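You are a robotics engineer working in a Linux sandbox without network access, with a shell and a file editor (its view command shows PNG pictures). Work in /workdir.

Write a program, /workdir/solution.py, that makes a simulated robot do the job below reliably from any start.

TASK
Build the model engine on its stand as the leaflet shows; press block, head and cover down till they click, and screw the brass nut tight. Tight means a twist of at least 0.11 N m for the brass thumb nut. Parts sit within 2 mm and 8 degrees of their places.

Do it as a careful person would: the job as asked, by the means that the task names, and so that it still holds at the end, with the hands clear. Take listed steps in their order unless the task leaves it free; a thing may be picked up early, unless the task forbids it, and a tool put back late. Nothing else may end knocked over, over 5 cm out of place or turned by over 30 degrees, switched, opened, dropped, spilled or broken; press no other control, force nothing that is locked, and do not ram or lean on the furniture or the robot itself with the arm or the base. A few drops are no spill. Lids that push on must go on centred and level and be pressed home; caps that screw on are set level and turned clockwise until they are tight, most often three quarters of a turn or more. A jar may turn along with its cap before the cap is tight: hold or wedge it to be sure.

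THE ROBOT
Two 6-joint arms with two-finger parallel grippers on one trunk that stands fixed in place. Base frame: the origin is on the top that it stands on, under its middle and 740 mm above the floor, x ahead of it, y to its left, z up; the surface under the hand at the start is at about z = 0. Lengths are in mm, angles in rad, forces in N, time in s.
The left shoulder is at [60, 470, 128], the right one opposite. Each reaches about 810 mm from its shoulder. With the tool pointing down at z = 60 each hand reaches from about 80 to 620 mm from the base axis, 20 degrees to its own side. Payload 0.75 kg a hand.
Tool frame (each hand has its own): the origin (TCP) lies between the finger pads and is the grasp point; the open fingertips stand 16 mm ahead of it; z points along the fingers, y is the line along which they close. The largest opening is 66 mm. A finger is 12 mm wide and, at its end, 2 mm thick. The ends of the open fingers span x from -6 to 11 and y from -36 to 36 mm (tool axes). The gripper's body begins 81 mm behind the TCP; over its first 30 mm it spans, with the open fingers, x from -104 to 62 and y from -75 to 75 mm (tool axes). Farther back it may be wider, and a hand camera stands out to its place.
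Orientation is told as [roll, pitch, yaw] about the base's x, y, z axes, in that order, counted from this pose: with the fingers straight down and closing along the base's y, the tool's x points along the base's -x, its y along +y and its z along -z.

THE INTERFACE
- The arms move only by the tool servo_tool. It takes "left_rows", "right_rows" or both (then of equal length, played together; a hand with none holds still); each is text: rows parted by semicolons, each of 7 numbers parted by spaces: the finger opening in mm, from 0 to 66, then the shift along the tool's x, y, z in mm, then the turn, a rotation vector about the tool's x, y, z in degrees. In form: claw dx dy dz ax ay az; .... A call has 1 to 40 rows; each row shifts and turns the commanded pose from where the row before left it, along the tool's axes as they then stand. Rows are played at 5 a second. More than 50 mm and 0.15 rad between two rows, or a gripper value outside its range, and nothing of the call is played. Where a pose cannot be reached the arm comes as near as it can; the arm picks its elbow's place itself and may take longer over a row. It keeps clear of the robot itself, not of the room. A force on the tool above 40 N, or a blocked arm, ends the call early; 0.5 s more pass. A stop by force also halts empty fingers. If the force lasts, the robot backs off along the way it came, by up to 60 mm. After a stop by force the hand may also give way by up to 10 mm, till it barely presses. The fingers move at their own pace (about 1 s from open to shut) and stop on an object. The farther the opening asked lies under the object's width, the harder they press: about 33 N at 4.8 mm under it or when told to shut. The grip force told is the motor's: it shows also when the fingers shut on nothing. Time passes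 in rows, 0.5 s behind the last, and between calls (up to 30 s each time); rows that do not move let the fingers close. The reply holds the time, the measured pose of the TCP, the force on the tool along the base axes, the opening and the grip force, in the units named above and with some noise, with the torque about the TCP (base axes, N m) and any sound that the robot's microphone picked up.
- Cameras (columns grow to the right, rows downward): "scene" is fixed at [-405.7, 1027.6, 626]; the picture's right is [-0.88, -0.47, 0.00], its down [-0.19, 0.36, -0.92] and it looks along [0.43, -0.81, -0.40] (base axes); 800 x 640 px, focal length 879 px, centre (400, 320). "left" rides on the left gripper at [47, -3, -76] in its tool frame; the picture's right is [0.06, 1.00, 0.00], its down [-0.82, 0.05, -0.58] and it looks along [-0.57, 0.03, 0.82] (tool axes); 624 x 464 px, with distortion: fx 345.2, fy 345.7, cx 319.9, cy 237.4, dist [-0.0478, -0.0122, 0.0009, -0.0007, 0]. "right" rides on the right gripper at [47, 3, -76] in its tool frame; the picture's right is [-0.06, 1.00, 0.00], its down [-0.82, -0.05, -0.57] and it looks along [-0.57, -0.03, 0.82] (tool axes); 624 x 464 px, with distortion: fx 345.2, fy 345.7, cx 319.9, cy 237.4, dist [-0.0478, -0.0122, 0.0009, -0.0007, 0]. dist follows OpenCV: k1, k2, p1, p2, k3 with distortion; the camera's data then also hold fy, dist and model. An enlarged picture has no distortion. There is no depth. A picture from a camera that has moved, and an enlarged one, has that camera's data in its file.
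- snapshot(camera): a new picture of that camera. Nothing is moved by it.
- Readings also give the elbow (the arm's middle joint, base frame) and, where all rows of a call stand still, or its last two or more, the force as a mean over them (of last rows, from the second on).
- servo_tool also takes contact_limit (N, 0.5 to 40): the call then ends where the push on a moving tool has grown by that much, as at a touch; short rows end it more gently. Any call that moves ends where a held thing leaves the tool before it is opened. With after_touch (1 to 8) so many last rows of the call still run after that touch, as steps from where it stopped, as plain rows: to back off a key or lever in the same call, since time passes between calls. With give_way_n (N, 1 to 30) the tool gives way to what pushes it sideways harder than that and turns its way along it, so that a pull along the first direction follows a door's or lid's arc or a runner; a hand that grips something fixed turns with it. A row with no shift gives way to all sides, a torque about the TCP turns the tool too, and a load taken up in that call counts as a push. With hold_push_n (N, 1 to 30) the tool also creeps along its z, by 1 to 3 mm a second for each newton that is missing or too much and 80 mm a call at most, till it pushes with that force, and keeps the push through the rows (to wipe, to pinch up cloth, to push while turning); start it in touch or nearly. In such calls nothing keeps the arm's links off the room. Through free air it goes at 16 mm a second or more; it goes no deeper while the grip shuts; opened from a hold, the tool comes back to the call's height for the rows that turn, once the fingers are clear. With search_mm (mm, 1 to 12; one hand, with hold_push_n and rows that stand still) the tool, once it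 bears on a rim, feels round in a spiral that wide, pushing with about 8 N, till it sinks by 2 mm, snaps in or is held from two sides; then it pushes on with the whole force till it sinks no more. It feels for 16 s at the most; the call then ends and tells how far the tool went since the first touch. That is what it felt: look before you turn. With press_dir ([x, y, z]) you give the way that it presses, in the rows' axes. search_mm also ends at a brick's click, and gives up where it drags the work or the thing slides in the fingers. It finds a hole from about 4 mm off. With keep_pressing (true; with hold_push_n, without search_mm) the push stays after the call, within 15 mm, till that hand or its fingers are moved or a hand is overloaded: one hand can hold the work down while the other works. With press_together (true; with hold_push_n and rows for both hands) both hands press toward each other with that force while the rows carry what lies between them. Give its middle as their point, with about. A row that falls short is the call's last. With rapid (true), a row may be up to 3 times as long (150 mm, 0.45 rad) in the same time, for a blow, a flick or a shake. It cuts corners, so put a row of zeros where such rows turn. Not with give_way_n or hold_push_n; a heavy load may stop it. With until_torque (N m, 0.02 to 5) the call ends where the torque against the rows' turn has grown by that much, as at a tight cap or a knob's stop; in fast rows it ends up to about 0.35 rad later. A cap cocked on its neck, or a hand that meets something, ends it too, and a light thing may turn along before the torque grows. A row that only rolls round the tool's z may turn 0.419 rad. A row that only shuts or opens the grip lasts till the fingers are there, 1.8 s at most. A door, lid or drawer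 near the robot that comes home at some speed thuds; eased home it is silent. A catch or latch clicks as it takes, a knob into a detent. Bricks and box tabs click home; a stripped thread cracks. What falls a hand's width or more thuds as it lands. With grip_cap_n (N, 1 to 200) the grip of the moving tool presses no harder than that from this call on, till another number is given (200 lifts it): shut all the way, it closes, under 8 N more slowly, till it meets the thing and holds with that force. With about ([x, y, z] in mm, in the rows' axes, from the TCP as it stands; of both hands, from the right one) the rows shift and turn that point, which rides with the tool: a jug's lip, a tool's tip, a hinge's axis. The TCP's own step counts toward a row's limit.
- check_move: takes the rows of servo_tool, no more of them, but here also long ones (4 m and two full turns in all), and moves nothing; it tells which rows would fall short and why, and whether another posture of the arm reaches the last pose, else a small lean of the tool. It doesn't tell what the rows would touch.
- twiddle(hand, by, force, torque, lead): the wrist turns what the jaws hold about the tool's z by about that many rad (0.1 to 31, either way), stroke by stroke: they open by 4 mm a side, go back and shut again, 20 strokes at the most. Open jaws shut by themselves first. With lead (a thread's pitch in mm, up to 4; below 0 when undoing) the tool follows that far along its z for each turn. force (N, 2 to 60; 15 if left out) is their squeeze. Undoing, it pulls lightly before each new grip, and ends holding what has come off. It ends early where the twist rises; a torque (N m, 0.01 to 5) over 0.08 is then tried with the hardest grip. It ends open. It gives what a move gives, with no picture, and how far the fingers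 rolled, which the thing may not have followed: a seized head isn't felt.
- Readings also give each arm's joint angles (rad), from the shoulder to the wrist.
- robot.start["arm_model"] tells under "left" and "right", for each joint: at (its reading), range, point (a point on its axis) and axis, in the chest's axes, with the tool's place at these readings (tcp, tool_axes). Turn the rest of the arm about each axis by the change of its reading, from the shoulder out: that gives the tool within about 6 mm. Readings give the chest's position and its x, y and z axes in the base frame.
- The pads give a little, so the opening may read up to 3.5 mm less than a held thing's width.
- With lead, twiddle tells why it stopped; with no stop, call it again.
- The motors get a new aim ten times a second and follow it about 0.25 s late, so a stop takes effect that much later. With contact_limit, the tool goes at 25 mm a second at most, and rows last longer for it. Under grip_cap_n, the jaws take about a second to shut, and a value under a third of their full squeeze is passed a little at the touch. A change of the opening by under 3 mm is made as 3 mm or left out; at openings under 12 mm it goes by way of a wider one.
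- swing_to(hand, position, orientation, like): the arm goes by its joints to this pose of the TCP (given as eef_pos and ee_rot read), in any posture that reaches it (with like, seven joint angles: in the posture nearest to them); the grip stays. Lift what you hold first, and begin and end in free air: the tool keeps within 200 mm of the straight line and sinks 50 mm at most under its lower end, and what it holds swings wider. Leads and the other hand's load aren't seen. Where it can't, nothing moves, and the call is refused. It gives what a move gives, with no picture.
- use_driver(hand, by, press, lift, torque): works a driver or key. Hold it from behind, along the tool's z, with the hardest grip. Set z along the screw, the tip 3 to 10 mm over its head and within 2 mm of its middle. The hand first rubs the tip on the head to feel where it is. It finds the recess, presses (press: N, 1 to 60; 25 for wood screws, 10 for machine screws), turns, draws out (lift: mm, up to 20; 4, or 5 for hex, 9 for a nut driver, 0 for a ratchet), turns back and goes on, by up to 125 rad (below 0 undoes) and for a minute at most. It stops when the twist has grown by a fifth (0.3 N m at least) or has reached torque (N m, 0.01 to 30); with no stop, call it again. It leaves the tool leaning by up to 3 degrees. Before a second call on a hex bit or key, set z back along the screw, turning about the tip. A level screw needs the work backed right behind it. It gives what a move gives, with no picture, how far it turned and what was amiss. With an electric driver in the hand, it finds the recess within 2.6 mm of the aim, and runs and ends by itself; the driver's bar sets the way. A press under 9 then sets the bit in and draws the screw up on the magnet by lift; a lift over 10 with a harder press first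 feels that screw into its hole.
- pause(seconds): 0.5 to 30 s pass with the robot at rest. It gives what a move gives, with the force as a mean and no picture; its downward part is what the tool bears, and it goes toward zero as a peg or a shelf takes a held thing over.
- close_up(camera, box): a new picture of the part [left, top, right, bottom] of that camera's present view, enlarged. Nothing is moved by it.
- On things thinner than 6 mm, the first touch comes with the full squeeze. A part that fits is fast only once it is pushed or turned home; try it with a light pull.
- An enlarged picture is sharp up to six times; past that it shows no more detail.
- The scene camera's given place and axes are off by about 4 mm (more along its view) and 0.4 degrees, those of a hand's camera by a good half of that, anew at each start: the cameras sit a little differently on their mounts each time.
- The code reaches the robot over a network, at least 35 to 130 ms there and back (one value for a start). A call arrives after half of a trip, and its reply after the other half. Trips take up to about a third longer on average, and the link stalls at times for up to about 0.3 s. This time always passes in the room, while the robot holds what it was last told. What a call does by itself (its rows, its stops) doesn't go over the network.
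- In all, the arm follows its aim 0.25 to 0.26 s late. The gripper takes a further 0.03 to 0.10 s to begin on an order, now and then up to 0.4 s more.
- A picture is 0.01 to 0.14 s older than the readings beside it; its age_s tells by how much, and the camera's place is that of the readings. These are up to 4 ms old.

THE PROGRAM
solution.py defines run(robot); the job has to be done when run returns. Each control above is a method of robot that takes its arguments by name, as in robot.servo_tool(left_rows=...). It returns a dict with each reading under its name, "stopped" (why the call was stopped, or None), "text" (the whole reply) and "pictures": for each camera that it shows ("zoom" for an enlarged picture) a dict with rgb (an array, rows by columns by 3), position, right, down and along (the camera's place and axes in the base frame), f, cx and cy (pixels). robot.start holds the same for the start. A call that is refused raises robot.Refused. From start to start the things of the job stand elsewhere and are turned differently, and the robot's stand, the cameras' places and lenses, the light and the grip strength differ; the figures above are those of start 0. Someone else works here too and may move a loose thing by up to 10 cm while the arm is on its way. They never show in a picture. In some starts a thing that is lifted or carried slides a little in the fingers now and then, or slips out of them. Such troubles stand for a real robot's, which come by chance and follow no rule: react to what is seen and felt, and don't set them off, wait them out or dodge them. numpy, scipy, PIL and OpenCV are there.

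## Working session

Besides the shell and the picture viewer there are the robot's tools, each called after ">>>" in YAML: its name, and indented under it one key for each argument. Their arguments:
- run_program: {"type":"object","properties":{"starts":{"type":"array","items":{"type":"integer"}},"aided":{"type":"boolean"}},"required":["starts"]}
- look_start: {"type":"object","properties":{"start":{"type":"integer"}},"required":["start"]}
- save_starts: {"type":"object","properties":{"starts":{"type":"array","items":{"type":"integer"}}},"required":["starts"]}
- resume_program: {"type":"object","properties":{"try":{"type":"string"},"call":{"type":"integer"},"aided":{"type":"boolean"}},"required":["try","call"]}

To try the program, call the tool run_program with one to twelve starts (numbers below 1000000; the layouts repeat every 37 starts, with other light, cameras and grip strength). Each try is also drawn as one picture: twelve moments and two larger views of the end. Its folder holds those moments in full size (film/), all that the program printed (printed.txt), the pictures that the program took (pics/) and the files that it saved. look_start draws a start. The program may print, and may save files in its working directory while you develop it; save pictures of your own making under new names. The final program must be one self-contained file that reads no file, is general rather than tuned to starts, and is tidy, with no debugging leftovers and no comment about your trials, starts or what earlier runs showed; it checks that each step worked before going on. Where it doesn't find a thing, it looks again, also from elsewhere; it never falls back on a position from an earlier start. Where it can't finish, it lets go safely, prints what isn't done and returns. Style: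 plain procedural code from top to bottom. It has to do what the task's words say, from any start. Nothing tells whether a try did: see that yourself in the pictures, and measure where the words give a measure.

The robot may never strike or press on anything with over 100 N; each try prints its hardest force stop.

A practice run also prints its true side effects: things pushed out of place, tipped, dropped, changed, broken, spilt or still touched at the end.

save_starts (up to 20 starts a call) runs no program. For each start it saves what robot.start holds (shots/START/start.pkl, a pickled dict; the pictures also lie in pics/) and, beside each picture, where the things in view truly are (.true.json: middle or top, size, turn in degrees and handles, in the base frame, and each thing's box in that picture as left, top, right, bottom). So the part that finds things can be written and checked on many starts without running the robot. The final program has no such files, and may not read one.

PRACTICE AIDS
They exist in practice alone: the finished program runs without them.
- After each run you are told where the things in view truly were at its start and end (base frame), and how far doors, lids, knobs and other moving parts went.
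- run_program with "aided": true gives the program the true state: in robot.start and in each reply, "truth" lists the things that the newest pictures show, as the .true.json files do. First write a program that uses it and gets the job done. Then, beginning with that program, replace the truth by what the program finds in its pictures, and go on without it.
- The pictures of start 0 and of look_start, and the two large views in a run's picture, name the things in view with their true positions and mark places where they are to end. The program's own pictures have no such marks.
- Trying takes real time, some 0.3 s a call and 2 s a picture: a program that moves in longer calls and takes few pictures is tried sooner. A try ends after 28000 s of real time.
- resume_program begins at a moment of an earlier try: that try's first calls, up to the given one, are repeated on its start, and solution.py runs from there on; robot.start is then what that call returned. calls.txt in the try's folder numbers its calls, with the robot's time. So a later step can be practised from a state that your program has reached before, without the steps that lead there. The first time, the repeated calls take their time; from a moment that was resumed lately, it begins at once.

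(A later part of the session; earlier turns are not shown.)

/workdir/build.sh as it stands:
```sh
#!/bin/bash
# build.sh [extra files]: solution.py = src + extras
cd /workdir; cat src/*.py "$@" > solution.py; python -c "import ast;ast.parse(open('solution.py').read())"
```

View /workdir/v/a.png

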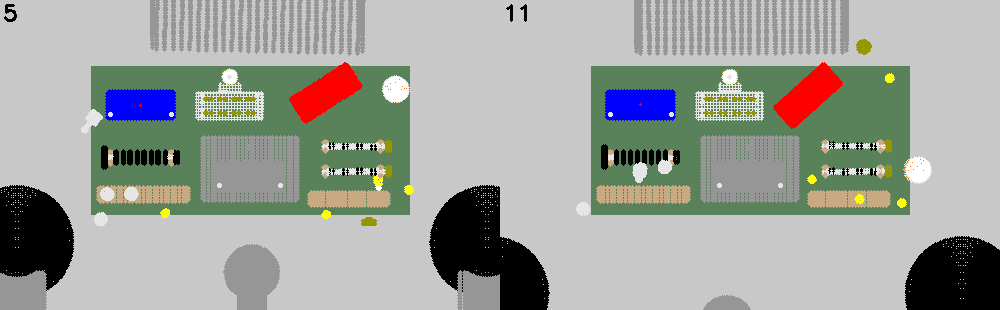

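>>> run_program:
  starts: [0,5,6,7,11,16,23]
  aided: true

```text
start 0: the program ran to its end; ended at 578 s after 331 calls; force stops 0; side effects: none; picture: runs/043_start0/film.png
truly, at the start (base frame, mm): crankshaft middle [185.0, 223.0, 34.0], turned -90.0 degrees; piston middle [66.0, 290.0, 14.0], turned 102.0 degrees; piston middle [112.0, 242.0, 36.0], turned -90.0 degrees; piston middle [64.0, 228.0, 23.0], turned -28.0 degrees; piston middle [77.0, 156.0, 22.0], turned -12.0 degrees; camshaft middle [95.0, -313.0, 16.0], turned 180.0 degrees; camshaft middle [208.0, -209.0, 25.0], turned -90.0 degrees; spark plug boot middle [288.0, -261.0, 23.0], turned 173.0 degrees; spark plug boot middle [146.0, -200.0, 23.0], turned 9.0 degrees; spark plug boot middle [33.0, -257.0, 13.0], turned -115.0 degrees; air cleaner middle [327.0, -319.0, 16.0], turned -63.0 degrees; cylinder block middle [305.0, 200.0, 37.0], turned -79.0 degrees; cylinder head middle [311.0, 45.0, 39.0], turned -90.0 degrees; cam cover middle [297.0, -144.0, 24.0], turned 60.0 degrees; brass thumb nut middle [262.0, -303.0, 17.0], turned 119.0 degrees; engine leaflet middle [492.0, 13.0, 133.0], turned -89.0 degrees
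truly, at the end (base frame, mm): crankshaft middle [149.0, 5.0, 68.0], turned -90.0 degrees; piston middle [67.0, 291.0, 14.0], turned 101.0 degrees; piston middle [112.0, 242.0, 36.0], turned -90.0 degrees; piston middle [148.0, 47.0, 117.0], turned -53.0 degrees; piston middle [77.0, 156.0, 22.0], turned -12.0 degrees; camshaft middle [95.0, -313.0, 16.0], turned 180.0 degrees; camshaft middle [208.0, -209.0, 25.0], turned -90.0 degrees; spark plug boot middle [73.0, -125.0, 23.0], turned 45.0 degrees; spark plug boot middle [288.0, -261.0, 23.0], turned 173.0 degrees; spark plug boot middle [146.0, -200.0, 23.0], turned 9.0 degrees; spark plug boot middle [33.0, -257.0, 13.0], turned -115.0 degrees; air cleaner middle [327.0, -319.0, 16.0], turned -63.0 degrees; cylinder block middle [148.0, 5.0, 106.0], turned -90.0 degrees; cylinder head middle [311.0, 45.0, 39.0], turned -90.0 degrees; cam cover middle [297.0, -144.0, 24.0], turned 60.0 degrees; brass thumb nut middle [262.0, -303.0, 17.0], turned 119.0 degrees
Not fitted: piston, piston, piston, piston, head, cam, cam, cover, boot, boot, boot, boot, cleaner, nut
The nut is not tight.

start 5: the program ran to its end; ended at 640 s after 388 calls; force stops 0; side effects: none; picture: runs/043_start5/film.png
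truly, at the start (base frame, mm): crankshaft middle [235.0, 223.0, 34.0], turned -90.0 degrees; piston middle [162.0, 290.0, 36.0], turned -90.0 degrees; piston middle [162.0, 242.0, 36.0], turned -90.0 degrees; piston middle [305.0, 324.0, 22.0], turned 52.0 degrees; piston middle [112.0, 303.0, 23.0], turned 114.0 degrees; camshaft middle [208.0, -208.0, 25.0], turned -90.0 degrees; camshaft middle [258.0, -208.0, 25.0], turned -90.0 degrees; spark plug boot middle [124.0, 174.0, 23.0], turned 134.0 degrees; spark plug boot middle [184.0, -252.0, 17.0], turned -86.0 degrees; spark plug boot middle [170.0, -313.0, 23.0], turned -43.0 degrees; air cleaner middle [371.0, -287.0, 17.0], turned 35.0 degrees; cylinder block middle [340.0, 223.0, 48.0], turned -90.0 degrees; cylinder head middle [361.0, 45.0, 39.0], turned -90.0 degrees; cam cover middle [364.0, -147.0, 24.0], turned -57.0 degrees; brass thumb nut middle [107.0, -234.0, 13.0], turned -89.0 degrees; engine leaflet middle [543.0, -11.0, 133.0], turned -91.0 degrees
truly, at the end (base frame, mm): crankshaft middle [198.0, 5.0, 68.0], turned -90.0 degrees; piston middle [198.0, 19.0, 110.0], turned -167.0 degrees; piston middle [198.0, 47.0, 110.0], turned -153.0 degrees; piston middle [198.0, -9.0, 116.0], turned 41.0 degrees; camshaft middle [208.0, -208.0, 25.0], turned -90.0 degrees; camshaft middle [258.0, -208.0, 25.0], turned -90.0 degrees; spark plug boot middle [121.0, -148.0, 23.0], turned 140.0 degrees; spark plug boot middle [124.0, 174.0, 23.0], turned 134.0 degrees; spark plug boot middle [184.0, -252.0, 17.0], turned -86.0 degrees; spark plug boot middle [170.0, -313.0, 23.0], turned -43.0 degrees; air cleaner middle [371.0, -287.0, 17.0], turned 35.0 degrees; cylinder block middle [198.0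, 5.0, 106.0], turned -90.0 degrees; cylinder head middle [361.0, 45.0, 39.0], turned -90.0 degrees; cam cover middle [364.0, -147.0, 24.0], turned -57.0 degrees; brass thumb nut middle [107.0, -234.0, 13.0], turned -89.0 degrees
Not fitted: piston, piston, head, cam, cam, cover, boot, boot, boot, boot, cleaner, nut
The nut is not tight.

start 6: the program ran to its end; ended at 1779 s after 1152 calls; force stops 0; side effects: none; picture: runs/043_start6/film.png
truly, at the start (base frame, mm): crankshaft middle [285.0, 223.0, 34.0], turned -90.0 degrees; piston middle [212.0, 290.0, 36.0], turned -90.0 degrees; piston middle [212.0, 242.0, 36.0], turned -90.0 degrees; piston middle [466.0, 265.0, 22.0], turned -119.0 degrees; piston middle [165.0, 199.0, 21.0], turned 128.0 degrees; camshaft middle [258.0, -209.0, 25.0], turned -90.0 degrees; camshaft middle [308.0, -209.0, 25.0], turned -90.0 degrees; spark plug boot middle [260.0, -114.0, 23.0], turned 129.0 degrees; spark plug boot middle [202.0, -172.0, 25.0], turned -90.0 degrees; spark plug boot middle [207.0, -364.0, 13.0], turned 144.0 degrees; spark plug boot middle [187.0, -280.0, 23.0], turned 178.0 degrees; air cleaner middle [366.0, -262.0, 17.0], turned -17.0 degrees; cylinder block middle [390.0, 223.0, 48.0], turned -90.0 degrees; cylinder head middle [411.0, 45.0, 39.0], turned -90.0 degrees; cam cover middle [412.0, -105.0, 24.0], turned -113.0 degrees; brass thumb nut middle [163.0, -217.0, 12.0], turned 7.0 degrees
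truly, at the end (base frame, mm): crankshaft middle [249.0, 5.0, 68.0], turned -90.0 degrees; camshaft middle [235.0, -3.0, 167.0], turned -90.0 degrees; camshaft middle [262.0, -2.0, 167.0], turned -90.0 degrees; spark plug boot middle [249.0, 48.0, 189.0], turned 132.0 degrees; spark plug boot middle [248.0, -8.0, 189.0], turned -157.0 degrees; spark plug boot middle [248.0, -36.0, 189.0], turned 28.0 degrees; spark plug boot middle [249.0, 20.0, 189.0], turned 44.0 degrees; air cleaner middle [306.0, 6.0, 171.0], turned -179.0 degrees; cylinder block middle [248.0, 6.0, 106.0], turned -90.0 degrees; cylinder head middle [271.0, 6.0, 163.0], turned -90.0 degrees; cam cover middle [248.0, 6.0, 172.0], turned -90.0 degrees; brass thumb nut middle [306.0, 6.0, 185.0], turned -96.0 degrees; folded blue t-shirt middle [260.0, 703.0, 31.0], turned -89.0 degrees; folded blue t-shirt middle [263.0, 707.0, 10.0], turned -91.0 degrees; engine leaflet middle [586.0, -67.0, 133.0], turned -89.0 degrees; engine project board middle [320.0, 5.0, 20.0], turned -90.0 degrees

start 7: the program ran to its end; ended at 601 s after 360 calls; force stops 0; side effects: none; picture: runs/043_start7/film.png
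truly, at the start (base frame, mm): crankshaft middle [285.0, 223.0, 34.0], turned -90.0 degrees; piston middle [212.0, 290.0, 36.0], turned -90.0 degrees; piston middle [212.0, 242.0, 36.0], turned -90.0 degrees; piston middle [179.0, 152.0, 22.0], turned -19.0 degrees; piston middle [378.0, 324.0, 22.0], turned 81.0 degrees; camshaft middle [258.0, -208.0, 25.0], turned -90.0 degrees; camshaft middle [361.0, -148.0, 19.0], turned -87.0 degrees; spark plug boot middle [230.0, -114.0, 23.0], turned 56.0 degrees; spark plug boot middle [365.0, -26.0, 23.0], turned 74.0 degrees; spark plug boot middle [202.0, -214.0, 25.0], turned -90.0 degrees; spark plug boot middle [223.0, -258.0, 23.0], turned 0.0 degrees; air cleaner middle [442.0, -297.0, 17.0], turned -66.0 degrees; cylinder block middle [390.0, 223.0, 48.0], turned -90.0 degrees; cylinder head middle [409.0, 68.0, 39.0], turned 95.0 degrees; cam cover middle [420.0, -135.0, 24.0], turned -90.0 degrees; brass thumb nut middle [354.0, -309.0, 17.0], turned -37.0 degrees
truly, at the end (base frame, mm): crankshaft middle [248.0, 5.0, 68.0], turned -90.0 degrees; piston middle [248.0, 19.0, 116.0], turned -172.0 degrees; piston middle [248.0, 47.0, 110.0], turned -164.0 degrees; piston middle [181.0, 151.0, 22.0], turned -19.0 degrees; piston middle [378.0, 322.0, 22.0], turned 81.0 degrees; camshaft middle [258.0, -208.0, 25.0], turned -90.0 degrees; camshaft middle [361.0, -148.0, 19.0], turned -87.0 degrees; spark plug boot middle [230.0, -114.0, 23.0], turned 56.0 degrees; spark plug boot middle [365.0, -26.0, 23.0], turned 74.0 degrees; spark plug boot middle [202.0, -214.0, 25.0], turned -90.0 degrees; spark plug boot middle [223.0, -258.0, 23.0], turned 0.0 degrees; air cleaner middle [442.0, -297.0, 17.0],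 turned -66.0 degrees; cylinder block middle [248.0, 5.0, 106.0], turned -90.0 degrees; cylinder head middle [409.0, 68.0, 39.0], turned 95.0 degrees; cam cover middle [420.0, -135.0, 24.0], turned -90.0 degrees; brass thumb nut middle [354.0, -309.0, 17.0], turned -37.0 degrees
Not fitted: piston, piston, piston, head, cam, cam, cover, boot, boot, boot, boot, cleaner, nut
The nut is not tight.

start 11: the program ran to its end; ended at 585 s after 338 calls; force stops 0; side effects: none; picture: runs/043_start11/film.png
truly, at the start (base frame, mm): crankshaft middle [335.0, 173.0, 34.0], turned -90.0 degrees; piston middle [301.0, 176.0, 30.0], turned 80.0 degrees; piston middle [330.0, 276.0, 17.0], turned -124.0 degrees; piston middle [232.0, 288.0, 23.0], turned 176.0 degrees; piston middle [298.0, 126.0, 28.0], turned -108.0 degrees; camshaft middle [308.0, -259.0, 25.0], turned -90.0 degrees; camshaft middle [358.0, -259.0, 25.0], turned -90.0 degrees; spark plug boot middle [493.0, -325.0, 23.0], turned 15.0 degrees; spark plug boot middle [291.0, -169.0, 23.0], turned 175.0 degrees; spark plug boot middle [252.0, -264.0, 25.0], turned -90.0 degrees; spark plug boot middle [244.0, -349.0, 23.0], turned 82.0 degrees; air cleaner middle [310.0, -380.0, 13.0], turned -135.0 degrees; cylinder block middle [440.0, 173.0, 48.0], turned -90.0 degrees; cylinder head middle [461.0, -5.0, 39.0], turned -90.0 degrees; cam cover middle [459.0, -162.0, 24.0], turned -48.0 degrees; brass thumb nut middle [555.0, -272.0, 7.0], turned 59.0 degrees
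truly, at the end (base frame, mm): crankshaft middle [298.0, -45.0, 68.0], turned -90.0 degrees; piston middle [320.0, 130.0, 33.0], turned -37.0 degrees; piston middle [298.0, -3.0, 116.0], turned -54.0 degrees; piston middle [287.0, 345.0, 23.0], turned 99.0 degrees; piston middle [299.0, 119.0, 22.0], turned -147.0 degrees; camshaft middle [308.0, -259.0, 25.0], turned -90.0 degrees; camshaft middle [358.0, -259.0, 25.0], turned -90.0 degrees; spark plug boot middle [493.0, -325.0, 23.0], turned 15.0 degrees; spark plug boot middle [291.0, -169.0, 23.0], turned 175.0 degrees; spark plug boot middle [252.0, -264.0, 25.0], turned -90.0 degrees; spark plug boot middle [244.0, -349.0, 23.0], turned 82.0 degrees; air cleaner middle [310.0, -381.0, 13.0], turned -135.0 degrees; cylinder block middle [298.0, -45.0, 106.0], turned -90.0 degrees; cylinder head middle [461.0, -5.0, 39.0], turned -90.0 degrees; cam cover middle [459.0, -162.0, 24.0], turned -48.0 degrees; brass thumb nut middle [555.0, -272.0, 7.0], turned 59.0 degrees
Not fitted: piston, piston, piston, piston, head, cam, cam, cover, boot, boot, boot, boot, cleaner, nut
The nut is not tight.

start 16: the program ran to its end; ended at 679 s after 413 calls; force stops 0; side effects: none; picture: runs/043_start16/film.png
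truly, at the start (base frame, mm): crankshaft middle [314.0, 151.0, 28.0], turned -87.0 degrees; piston middle [199.0, 314.0, 12.0], turned -97.0 degrees; piston middle [212.0, 192.0, 36.0], turned -90.0 degrees; piston middle [373.0, 308.0, 23.0], turned 157.0 degrees; piston middle [271.0, 283.0, 23.0], turned 24.0 degrees; camshaft middle [258.0, -258.0, 25.0], turned -90.0 degrees; camshaft middle [308.0, -258.0, 25.0], turned -90.0 degrees; spark plug boot middle [365.0, -108.0, 23.0], turned -2.0 degrees; spark plug boot middle [224.0, -336.0, 23.0], turned -170.0 degrees; spark plug boot middle [229.0, -369.0, 13.0], turned -76.0 degrees; air cleaner middle [361.0, -362.0, 17.0], turned 95.0 degrees; cylinder block middle [390.0, 173.0, 48.0], turned -90.0 degrees; cylinder head middle [411.0, -5.0, 39.0], turned -90.0 degrees; cam cover middle [405.0, -224.0, 24.0], turned -47.0 degrees; brass thumb nut middle [155.0, -178.0, 7.0], turned 2.0 degrees; engine stand middle [263.0, -45.0, 76.0], turned -90.0 degrees
truly, at the end (base frame, mm): crankshaft middle [248.0, -45.0, 68.0], turned -90.0 degrees; piston middle [248.0, -59.0, 116.0], turned -84.0 degrees; piston middle [248.0, -31.0, 110.0], turned 160.0 degrees; piston middle [373.0, 308.0, 23.0], turned 157.0 degrees; piston middle [248.0, -4.0, 110.0], turned 89.0 degrees; camshaft middle [258.0, -259.0, 25.0], turned -90.0 degrees; camshaft middle [308.0, -259.0, 25.0], turned -90.0 degrees; spark plug boot middle [156.0, -313.0, 13.0], turned 127.0 degrees; spark plug boot middle [365.0, -108.0, 23.0], turned -2.0 degrees; spark plug boot middle [224.0, -336.0, 23.0], turned -170.0 degrees; spark plug boot middle [229.0, -369.0, 13.0], turned -76.0 degrees; air cleaner middle [361.0, -362.0, 17.0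], turned 95.0 degrees; cylinder block middle [248.0, -45.0, 106.0], turned -90.0 degrees; cylinder head middle [411.0, -5.0, 39.0], turned -90.0 degrees; cam cover middle [405.0, -224.0, 24.0], turned -47.0 degrees; brass thumb nut middle [155.0, -178.0, 7.0], turned 2.0 degrees
Not fitted: piston, piston, head, cam, cam, cover, boot, boot, boot, boot, cleaner, nut
The nut is not tight.

start 23: the program ran to its end; ended at 544 s after 306 calls; force stops 0; side effects: none; picture: runs/043_start23/film.png
truly, at the start (base frame, mm): crankshaft middle [285.0, 223.0, 34.0], turned -90.0 degrees; piston middle [163.0, 295.0, 14.0], turned 91.0 degrees; piston middle [212.0, 242.0, 36.0], turned -90.0 degrees; piston middle [169.0, 218.0, 14.0], turned -98.0 degrees; piston middle [66.0, 173.0, 12.0], turned -7.0 degrees; camshaft middle [258.0, -208.0, 25.0], turned -90.0 degrees; camshaft middle [352.0, -298.0, 16.0], turned -98.0 degrees; spark plug boot middle [179.0, -8.0, 23.0], turned 167.0 degrees; spark plug boot middle [173.0, -266.0, 23.0], turned -93.0 degrees; spark plug boot middle [202.0, -214.0, 25.0], turned -90.0 degrees; spark plug boot middle [265.0, -301.0, 23.0], turned -118.0 degrees; air cleaner middle [443.0, -293.0, 17.0], turned 44.0 degrees; cylinder block middle [390.0, 223.0, 48.0], turned -90.0 degrees; cylinder head middle [411.0, 45.0, 39.0], turned -90.0 degrees; cam cover middle [420.0, -135.0, 24.0], turned -90.0 degrees; brass thumb nut middle [161.0, -132.0, 8.0], turned -34.0 degrees
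truly, at the end (base frame, mm): crankshaft middle [248.0, 5.0, 68.0], turned -90.0 degrees; piston middle [163.0, 295.0, 14.0], turned 91.0 degrees; piston middle [247.0, 47.0, 115.0], turned -168.0 degrees; piston middle [169.0, 219.0, 14.0], turned -98.0 degrees; piston middle [66.0, 173.0, 12.0], turned -7.0 degrees; camshaft middle [258.0, -208.0, 25.0], turned -90.0 degrees; camshaft middle [352.0, -298.0, 16.0], turned -98.0 degrees; spark plug boot middle [179.0, -8.0, 23.0], turned 167.0 degrees; spark plug boot middle [173.0, -266.0, 23.0], turned -93.0 degrees; spark plug boot middle [202.0, -214.0, 25.0], turned -90.0 degrees; spark plug boot middle [265.0, -301.0, 23.0], turned -118.0 degrees; air cleaner middle [443.0, -293.0, 17.0], turned 44.0 degrees; cylinder block middle [248.0, 5.0, 106.0], turned -90.0 degrees; cylinder head middle [411.0, 45.0, 39.0], turned -90.0 degrees; cam cover middle [420.0, -135.0, 24.0], turned -90.0 degrees; brass thumb nut middle [160.0, -132.0, 8.0], turned -33.0 degrees
Not fitted: piston, piston, piston, piston, head, cam, cam, cover, boot, boot, boot, boot, cleaner, nut
The nut is not tight.
```

```bash
cd /workdir; cat lg.sh; cat b.sh; ls src; wc -l src/*; cat v/mem.txt | tail -5; grep END runs/043_*/dbg.txt
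```

```text
#!/bin/bash
# lg.sh run from to : dbg lines by call number, good locates hidden, settle misses joined
python - "$@" <<'P'
import sys,re,glob
f=sorted(glob.glob(f'/workdir/runs/*{sys.argv[1]}/dbg.txt'))[-1]; a=int(sys.argv[2]) if len(sys.argv)>2 else 0; b=int(sys.argv[3]) if len(sys.argv)>3 else 1e9
out=''
for l in open(f):
    m=re.match(r'\[(\d+) ',l)
    if m and not a<=int(m[1])<=b: continue
    if re.search(r'locate \w+ True',l) and len(sys.argv)<5: continue
    if '  miss' in l: out=out.rstrip('\n')+' ~'+l.split()[-1]+'\n'; continue
    out+=re.sub(r' +',' ',l)[:230].rstrip()+'\n'
print(out)
P
#!/bin/bash
# b.sh [until kind] [resume run/stateN]
cd /workdir; ./build.sh x_log.py x_try.py; echo "UNTIL='$1'; RESUME='/workdir/runs/$2.pkl'" >> solution.py
00_base.py
10_shape.py
20_parts.py
30_vision.py
40_arm.py
50_see.py
60_find.py
70_plan.py
75_look.py
80_hand.py
90_job.py
   98 src/00_base.py
  131 src/10_shape.py
  143 src/20_parts.py
  138 src/30_vision.py
  308 src/40_arm.py
  194 src/50_see.py
  187 src/60_find.py
  119 src/70_plan.py
  195 src/75_look.py
  291 src/80_hand.py
  141 src/90_job.py
 1945 total
19:05:43 359 3625 0.13
19:06:13 356 3628 0.08
19:06:43 349 3635 0.05
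19:07:13 331 3653 0.03
19:07:43 343 3641 0.02
runs/043_start0/dbg.txt:[331 578] END cpu 205 mem 385
runs/043_start11/dbg.txt:[338 585] END cpu 192 mem 550
runs/043_start16/dbg.txt:[413 679] END cpu 201 mem 557
runs/043_start23/dbg.txt:[306 544] END cpu 185 mem 554
runs/043_start5/dbg.txt:[388 640] END cpu 208 mem 368
runs/043_start6/dbg.txt:[1152 1779] END cpu 231 mem 411
runs/043_start7/dbg.txt:[360 601] END cpu 201 mem 367
```

```bash
cd /workdir; cat src/80_hand.py; cat src/90_job.py
```

```text
# ---------------------------------------------------------------------------------------------------------------------
# Handling a part
# ---------------------------------------------------------------------------------------------------------------------

def reach_for(arm, thing, take, opening):
    """Brings the open fingers to the part, with a last look on the way."""
    grip = inv(thing.T) @ take
    travel(arm, posture(arm, take @ shift(0, 0, -40)))
    views = [look_at(arm, thing).close]
    found = refit(thing, [thing.T], grip[:3, 3], spread((1.2, 1.2, 0.5), (0.008, 0.008, 0.02)), views, arm.things)
    if found.share + likeness(thing.kind, found.T[None], views)[0][0] / 2 < 0.48:
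        raise Setback(f"the {thing.kind} has moved")
    thing.T, take = found.T, found.T @ grip
    set_claw(arm, opening)
    for back, pace, within in (16, 0.25, 1.3), (0, 0.15, 0.8):
        slide(arm, take @ shift(0, 0, -back), pace)
        settle(arm, take @ shift(0, 0, -back), [PAD], within)
    dbg('take', offset(tool_pose(arm), take) * MR)


def grasp(arm, thing, hold, width):
    """Shuts the fingers on the part and lifts it. The air cleaner's paper bears only a light grip."""
    set_claw(arm, 0, grip_cap_n=6 if thing.kind in ("cleaner", "nut") else 200)
    dbg('width', arm.width, arm.reply[arm.hand + '_grip_force'])
    if abs(arm.width + 1 - width) > 4:
        raise Setback(f"the fingers missed the {thing.kind}")
    arm.held, arm.hold, arm.span = thing, hold, arm.width
    slide(arm, shift(0, 0, 45) @ tool_pose(arm), 0.2)


def pick(thing, way):
    meant = inv(way.take) @ thing.T
    reach_for(way.arm, thing, way.take, way.opening)
    miss = offset(meant, inv(tool_pose(way.arm)) @ thing.T)
    grasp(way.arm, thing, nudge(meant, miss * [1, 0, 1, 0, 1, 0]), way.width)


def hook_block(arms, block):
    """Takes up the block where it lies on its side, too wide for the fingers, and tells which arm has it.

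    One finger reaches into a bore and tips the block up, till the other can shut on the wall beside that bore.
    """
    up, things, ways = np.sign(block.T[2, 1]), others(arms[0].things, block), []
    edge = block.T @ shift(0, -27 * up, 0)
    for arm, x, heading, slant in itertools.product(arms, BORES[1:3], (0, np.pi), np.linspace(0.55, 1.05, 6)):
        R = rot(-up * slant * X) @ leaning(heading, 0)
        rim = np.array([x, 7.5 * up, 66])
        take = block.T @ pose(R, rim - R @ (2.5, -33 * up * np.sign(R[1, 1]), 3))
        tipped = edge @ turn(-up * np.r_[np.linspace(0, slant - 0.5, 4), slant][:, None] * X) @ inv(edge) @ block.T
        arc = pose(p=point(tipped[:-1], rim) - point(block.T, rim)) @ take
        cost = strain(arm, arc, 66, things).max() + 3 * slant - part_gaps("block", shift(0, 0, 5) @ tipped, things).min() / 4
        grip = pose(leaning(heading, 0), (x, 18 * up, 57) - leaning(heading, 0) @ PAD)
        ways.append(Record(cost=cost, arm=arm, arc=arc, hold=inv(grip), slant=slant))
    way = min(ways, key=lambda one: one.cost)
    dbg('HOOK', way.cost, way.arm.hand, way.slant)
    if way.cost > 60:
        raise Setback("there is no room to tip the block up")
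    reach_for(way.arm, block, way.arc[0], 66)
    start = tool_pose(way.arm)
    follow(way.arm, posture(way.arm, start @ inv(way.arc[0]) @ way.arc[1:]), 0.08, free=False)
    grasp(way.arm, block, way.hold, 18)
    return way.arm


def watch(arm, thing):
    """Brings the camera to where it sees, from the side, the part that the other hand holds."""
    targets, screens = np.tile(centre(thing), (1500, 1)), body(arm.other)
    q = outlooks(arm, targets, DICE.uniform(260, 460, (1500, 1)), 110, (-1.0, -0.3))
    q = q[hand_gaps(arm, q, 66, screens, 90.0).min(0) > 80][:80]
    if len(q):
        worth, ways = prospects(arm, q, thing, others(arm.things, thing) + screens)
        sidelong = np.minimum(abs(ways @ tool_pose(arm.other)[:3, 1]), 0.7)
        with contextlib.suppress(Setback):
            travel(arm, q[np.argmax(worth + 3 * sidelong - ways[:, 2])], beside=True)


def check_hold(arm):
    """Measures how the part sits in the fingers, with both cameras: it may have slid."""
    thing, pad = arm.held, tool_pose(arm) @ shift(*PAD)
    looks = [look_at(arm, thing), look_at(arm.other, thing)]
    views = [look.close for look in looks[:1 + looks[1].located]]
    pivot = point(inv(arm.hold), PAD)
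    guesses = pad @ turn(Y * np.array([[0], [-0.22], [0.22], [-0.44], [0.44]])) @ inv(pad) @ thing.T
    found = refit(thing, guesses, pivot, spread((2.5, 0.6, 2.5), (0.02, 0.08, 0.02), pad[:3, :3]), views, arm.things)
    if found.share < 0.3:
        raise Setback(f"it is not clear how the {thing.kind} sits in the fingers")
    thing.T, arm.hold = found.T, inv(tool_pose(arm)) @ found.T


def placings(arm, goal):
    """The tool poses that put the held part at the goal, and the strain of each."""
    tools = spins(arm.held.kind, goal) @ inv(arm.hold)
    return tools, strain(arm, tools, arm.width + 5, others(arm.things, arm.held))


def aligned(arm, goal, tool):
    """The tool's pose, near the given one, at which the held part is at the goal."""
    if arm.held.kind in BOXES:
        return goal @ inv(arm.hold)
    R = (tool @ arm.hold)[:3, :3]
    return pose(swing(R[:, 2], goal[:3, 2]) @ R, goal[:3, 3]) @ inv(arm.hold)


def lower(arm, goal, entry):
    """Lines the held part up, so high over the goal, and lets it down. Tells whether it got there."""
    tool, feet = aligned(arm, goal, tool_pose(arm)), apply(arm.hold, FITS[arm.held.kind].feet)
    settle(arm, shift(0, 0, entry + 2) @ tool, feet)
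    for height in np.linspace(entry - 3, -2, 2 + entry // 10):
        through = follow(arm, [trim(arm, shift(0, 0, height) @ tool, feet)[1]], 0.06, free=False)
        left = offset(tool, tool_pose(arm))[2]
        dbg('down', height, offset(tool, tool_pose(arm)) * MR, arm.reply[arm.hand + '_ft_force'][2], arm.reply['stopped'] or '', arm.reply.get('heard', ''))
        if not through or left > height + 5.8:
            return False
    if left < 1.2:
        return True
    check_hold(arm)
    feet = FITS[arm.held.kind].feet
    dbg('high', (apply(arm.held.T, feet) - apply(goal, feet)).ravel())
    return (apply(arm.held.T, feet) - apply(goal, feet))[:, 2].max() < 5.5


def let_go(arm):
    arm.held = None
    set_claw(arm, arm.width + 5.5)
    slide(arm, tool_pose(arm) @ shift(0, 0, -40), 0.2)
    set_claw(arm, 66)


def put(arm, goal, entry):
    """Takes the held part to the goal, which it starts to enter from so high, and lets go."""
    tools, costs = placings(arm, goal)
    dbg('put', costs.min())
    if costs.min() > 60:
        raise Setback(f"the {arm.held.kind} cannot be put there as it is held")
    tool = tools[np.argmin(costs + rows_to(arm, posture(arm, tools)) / 30)]
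    travel(arm, posture(arm, shift(0, 0, entry + 30) @ tool))
    watch(arm.other, arm.held)
    check_hold(arm)
    for stray in 0, 0, 0.8, 1.2, 1.5:
        tool = aligned(arm, goal, tool)
        if strain(arm, tool, arm.width + 3, others(arm.things, arm.held)) > 100:
            break
        slide(arm, shift(0, 0, entry + 7) @ tool, 0.2)
        check_hold(arm)
        if lower(arm, shift(*stray * unit(DICE.normal(size=2)), 0) @ goal, entry):
            return let_go(arm)
    slide(arm, shift(0, 0, entry + 20) @ tool_pose(arm), 0.2)
    raise Setback(f"the {arm.held.kind} does not go in")


def set_aside(arm):
    """Puts the held part down on a free patch of the mat: the way it rests best, or else as the grip allows."""
    kind = arm.held.kind
    for rests in FITS[kind].rests, [turn(Y * np.pi / 4 * (kind not in BOXES))], [pose(arm.held.T[:3, :3])]:
        places = clear_places(arm.held, arm.things, rests, 24)
        costs = [placings(arm, place)[1].min() for place in places]
        if min(costs, default=np.inf) < 30:
            return put(arm, places[np.argmin(costs)], 4)
    raise Setback(f"there is no room to put the {arm.held.kind} down")


# ---------------------------------------------------------------------------------------------------------------------
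# Pressing and screwing
# ---------------------------------------------------------------------------------------------------------------------

# How high over a part's origin the fingertips press on it, and how far apart.
TOPS = dict(crank=(13.6, 11), block=(66, 38), piston=(23, 0), head=(24, 40), cam=(3.5, 0), cover=(28.6, 28), boot=(13, 0))
TIGHT = 0.16  # N m: the twist asked for, and enough over it to make up for the readings' noise.


def press(arms, thing, forces):
    """Presses on the part's top with the fingertips, harder and harder. Tells whether it clicked."""
    top, width = TOPS[thing.kind]
    headings = np.arange(0, 2 * np.pi, np.pi if thing.kind in BOXES else np.pi / 6)
    R = on_engine(arms[0].things, FLAT)[:3, :3] @ leaning(*np.meshgrid(headings, (-0.2, 0, 0.2))).reshape(-1, 3, 3)
    tools = pose(R, thing.T[:3, 3] + Z * top - R @ TIP)
    costs = np.array([strain(arm, shift(0, 0, 4) @ tools, width, arm.things) for arm in arms])
    side, k = np.unravel_index(costs.argmin(), costs.shape)
    arm, tool = arms[side], tools[k]
    dbg('touch', arm.hand, costs.min(), tool[:3, 2])
    if costs.min() > 200:
        raise Setback("there is no room for the fingers to press")
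    travel(arm, posture(arm, tool @ shift(0, 0, -40)))
    locate(arm, picture(arm))
    set_claw(arm, width)
    slide(arm, shift(0, 0, 7) @ tool, 0.2)
    settle(arm, shift(0, 0, 5) @ tool, [TIP], 0.9)
    slide(arm, shift(0, 0, -1) @ tool, 0.06, free=False)
    rest = arm.aim
    for force in forces:
        through = push(arm, rest, force)
        clicked = "snap" in arm.reply.get("heard", "")
        dbg('press', force, tool_pose(arm)[:3, 3], arm.reply.get('heard', ''), arm.reply['stopped'] or '', arm.reply[arm.hand + '_ft_force'])
        if clicked or not through:
            break
    push(arm, rest, 0)
    let_go(arm)
    return clicked


def straddle(arms, spot):
    """Brings the open fingers of the handier arm over the nut, nearly upright, and tells which arm that is.

    A straight elbow makes the hand's height unsteady, so a slight lean is worth while to bend it.
    """
    R = leaning(*np.meshgrid(np.arange(24) * np.pi / 12, np.linspace(-0.16, 0.16, 9))).reshape(-1, 3, 3)
    tools, costs = pose(R, spot + 15 * Z - R @ PAD), []
    for arm in arms:
        q = posture(arm, tools)
        cost = 60 * angle(R[:, :, 2], -Z) ** 2 + 3 / (q[:, 2] - 0.15) + (q[:, 5] / 1.8) ** 8 - mat_in_view(arm, q)
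        costs.append(np.where(leeway(arm, q) > 0, cost, np.inf))
    if np.min(costs) == np.inf:
        raise Setback("the nut is out of reach")
    side, k = np.unravel_index(np.argmin(costs), np.shape(costs))
    arm = arms[side]
    dbg('SCREW', arm.hand, np.min(costs), tools[k, :3, 2], posture(arm, tools[k]))
    travel(arm, posture(arm, tools[k]) + (0, -0.1, 0.08, 0, 0.02, 0))
    locate(arm, picture(arm))
    set_claw(arm, 35)
    slide(arm, tools[k], 0.15)
    settle(arm, shift(0, 0, -4) @ tools[k], [PAD], 1.5)
    return arm


def rolled(arm, spot, roll):
    """Postures that lead to this roll with the pads at the spot. The shoulder, which sticks, has no part in it."""
    q = np.c_[np.tile(arm.q[:5], (7, 1)), np.linspace(arm.q[5], roll, 8)[1:]]
    q[:, 2:5] += (spot - point(tool_pose(arm, q), PAD)) @ inv(sweeps(arm, PAD)[2:5])
    return q


def feel_nut(arm, spot):
    """Moves the spot after the nut, which has centred the shut fingers on itself."""
    if arm.width < 22:
        raise Setback("the fingers have missed the nut")
    tool = tool_pose(arm)
    spot[:2] += 0.7 * tool[:2, 1] * ((point(tool, PAD) - spot)[:2] @ tool[:2, 1])


def grip_nut(arm, spot, roll):
    """Opens the fingers, rolls them back and shuts them on the nut, too lightly to rock the engine."""
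    set_claw(arm, 35)
    for _ in range(6):
        follow(arm, rolled(arm, spot, roll), 0.9)
        if norm((point(tool_pose(arm), PAD) - spot) / (1.3, 1.3, 2.5)) < 1:
            break
    set_claw(arm, 0, grip_cap_n=3)
    feel_nut(arm, spot)


def turn_nut(arm, spot, by, **options):
    """Turns the nut clockwise, and gives the twist that the wrist then bears."""
    aims = rolled(arm, spot - Z, arm.q[5] + by) + arm.bias
    aims[:, :2] = arm.aim[:2]
    play(arm, paced(arm, [arm.aim, *aims], 0.9), **options)
    torques = [reply[arm.hand + "_torque"] for reply in (arm.reply, arm.robot.pause(seconds=0.5))]
    dbg('turn %.2f'%by, 'w', arm.width, (point(tool_pose(arm), PAD) - spot).round(1), 'tw %.2f'%(-np.mean(torques, 0) @ read_pose(arm.reply, arm.hand)[:3, 2]), arm.reply.get('heard') or '', (arm.reply['stopped'] or '')[28:42], [(*map(int, t['centre']), int(t['yaw'])) for t in LOG.robot.truth if 'nut' in t['name']], [int(t['yaw']) for t in LOG.robot.truth if 'boot' in t['name']])
    return -np.mean(torques, 0) @ read_pose(arm.reply, arm.hand)[:3, 2]


def twist_nut(arm, spot, idle):
    """Turns the nut on in small steps with a firm grip. Tells whether the twist has grown well over the idle one."""
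    for cap in 8, 16, 200:
        set_claw(arm, 0, grip_cap_n=cap)
    feel_nut(arm, spot)
    start, twist = arm.q[5], 0.0
    for _ in range(12):
        twist = turn_nut(arm, spot, min(TIGHT + 0.07 - twist, 0.2)) - idle
        if twist > TIGHT or arm.q[5] - start > (1.2 if twist > 0.05 else 0.7):
            break
    for cap in 12, 7, 5, 3:
        set_claw(arm, 0, grip_cap_n=cap)
    return twist > TIGHT


def screw(arms, nut):
    """Runs the nut down, stroke by stroke, and twists it once it has met the air cleaner. Tells whether it is tight."""
    spot = point(on_engine(arms[0].things, nut.seat), 5 * Z)
    arm = straddle(arms, spot)
    middle, idle = arm.q[5], []
    for count in range(24):
        grip_nut(arm, spot, middle - 1.05)
        idle.append(turn_nut(arm, spot, 2.1, until_torque=0.05))
        if "torque" in (arm.reply["stopped"] or "") or count > 18:
            grip_nut(arm, spot, middle - 0.3)
            if twist_nut(arm, spot, np.clip(np.median(idle), 0.03, 0.08)):
                return True
        feel_nut(arm, spot)
    return False


# ---------------------------------------------------------------------------------------------------------------------
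# The job
# ---------------------------------------------------------------------------------------------------------------------

def inspect(arms, thing):
    """Looks how the part sits, and tells how far over its seat it is: None if it is not in line with it at all."""
    arm = min(arms, key=lambda one: norm(tool_pose(one)[:3, 3] - centre(thing)))
    views = look_round(arm, thing)
    goal, middle = on_engine(arm.things, thing.seat), SHAPES[thing.kind].middle
    feet = apply(goal, FITS[thing.kind].feet)
    tilt = np.cross(feet[-1] - feet[0], Z) / (norm(feet[-1] - feet[0]) ** 2 + 1)
    heights = {pair for h in range(0, FITS[thing.kind].entry + 1, 5) for pair in [(h, h), (0, h), (h, 0)][:2 * len(feet) - 1]}
    guesses = [nudge(goal, np.r_[Z * (a + b) / 2, tilt * (b - a)]) for a, b in heights]
    found = refit(thing, guesses, middle, spread((0.8, 0.8, 2), 1 / SHAPES[thing.kind].radius), views, arm.things)
    thing.T = found.T
    miss = centre(thing) - point(goal, middle)
    dbg('inspect', miss, 'tilt %.3f' % angle(found.T[:3, 2], goal[:3, 2]))
    if found.share > 0.35 and norm(miss[:2]) < 1.8 and angle(found.T[:3, 2], goal[:3, 2]) < 0.14:
        return miss[2]
    return None


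def drive_home(arms, thing):
    """Checks a part that has been put on the engine, and presses it home as need be. The nut need only sit on its thread."""
    height = inspect(arms, thing)
    if height is None:
        home = False
    elif thing.kind in BOXES:
        home = height < 5.5 and (press(arms, thing, (10, 17, 23, 28, 33, 38)) or height < 0.6)
    else:
        if height > 1.4 and thing.kind in TOPS:
            press(arms, thing, (5,))
            height = inspect(arms, thing)
        home = height is not None and height <= (8 if thing.kind == "nut" else 1.4)
    if not home:
        thing.seat = None
        raise Setback(f"the {thing.kind} is not home")
    thing.T, thing.landmark = on_engine(arms[0].things, thing.seat), True


def bring(arms, kind, seat):
    """Puts the handiest part of this kind on the seat, or does what brings that one move nearer."""
    things = arms[0].things
    goal = on_engine(things, seat)
    if not loose(things, kind):
        search(arms)
    choice = [one for one in loose(things, kind) if centre(one)[2] > 65] or loose(things, kind)
    if not choice:
        raise Setback(f"no loose {kind} is to be seen")
    thing = choice[0] if len(choice) == 1 else min(choice, key=lambda one: plan(arms, one, goal).cost)
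    examine(arms, thing)
    if any(one.astray for one in things):
        return
    if kind == "block" and abs(thing.T[2, 1]) > 0.8:
        return set_aside(hook_block(arms, thing))
    way = plan(arms, thing, goal)
    if way.cost > 12:
        way = plan(arms, thing, goal, clear_places(thing, things, FITS[kind].rests, 12))
    dbg('PLAN', kind, '%.1f' % way.cost, way.arm.hand, way.width, way.take[:3, 2], way.rest is None or way.rest[:3, 2:].T.ravel())
    if way.cost > 80:
        raise Setback(f"the fingers cannot get at the {kind}")
    pick(thing, way)
    if way.rest is not None:
        return put(way.arm, way.rest, 4)
    put(way.arm, shift(0, 0, FITS[kind].drop) @ goal, FITS[kind].entry - FITS[kind].drop)
    thing.seat = seat


def clear_hands(arms):
    for arm in arms:
        if arm.held:
            set_aside(arm)
        elif arm.claw < 66:
            let_go(arm)


def fit_part(arms, kind, seat):
    """Does what is next for one step of the leaflet, and tells whether that step is done."""
    things = arms[0].things
    for stray in [thing for thing in things if thing.astray]:
        things[:] = others(things, stray)
        search(arms, centre(stray))
    for thing in things:
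        if thing.kind == kind and np.array_equal(thing.seat, seat):
            if not thing.landmark:
                drive_home(arms, thing)
            return True
    bring(arms, kind, seat)
    return False


def tighten(arms):
    """Screws the nut on, and tells whether it is tight and all the way down."""
    nut = next(part for part in engine(arms[0].things) if part.kind == "nut")
    tight = screw(arms, nut)
    clear_hands(arms)
    return tight and (inspect(arms, nut) or 0) < 2


def withdraw(arms):
    for arm in arms:
        park(arm)
    return True


def persist(tries, work, arms, *details):
    """Goes at a piece of work with empty hands till it tells that it is done, so many times at most."""
    for _ in range(tries):
        try:
            clear_hands(arms)
            if work(arms, *details):
                return True
        except (Setback, arms[0].robot.Refused) as setback:
            dbg('SETBACK', setback)
    return False


def assemble(arms):
    """Works through the leaflet, and gives the parts that are still to be fitted."""
    for done, step in enumerate(STEPS):
        if not persist(14, fit_part, arms, *step):
            return [kind for kind, _ in STEPS[done:]]
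    return []


def run(robot):
    arms = set_up(robot)
    if not persist(4, get_bearings, arms):
        print("Nothing is built: the mat with the kit is not to be seen.")
        return
    missing, tight = assemble(arms), False
    if not missing:
        tight = persist(4, tighten, arms)
        for part in engine(arms[0].things):
            part.landmark = part.kind != "boot"  # The boots sit loosely, so they are checked once more.
        missing = assemble(arms)
    persist(3, withdraw, arms)
    if missing:
        print("Not fitted:", ", ".join(missing))
    if not tight:
        print("The nut is not tight.")
```

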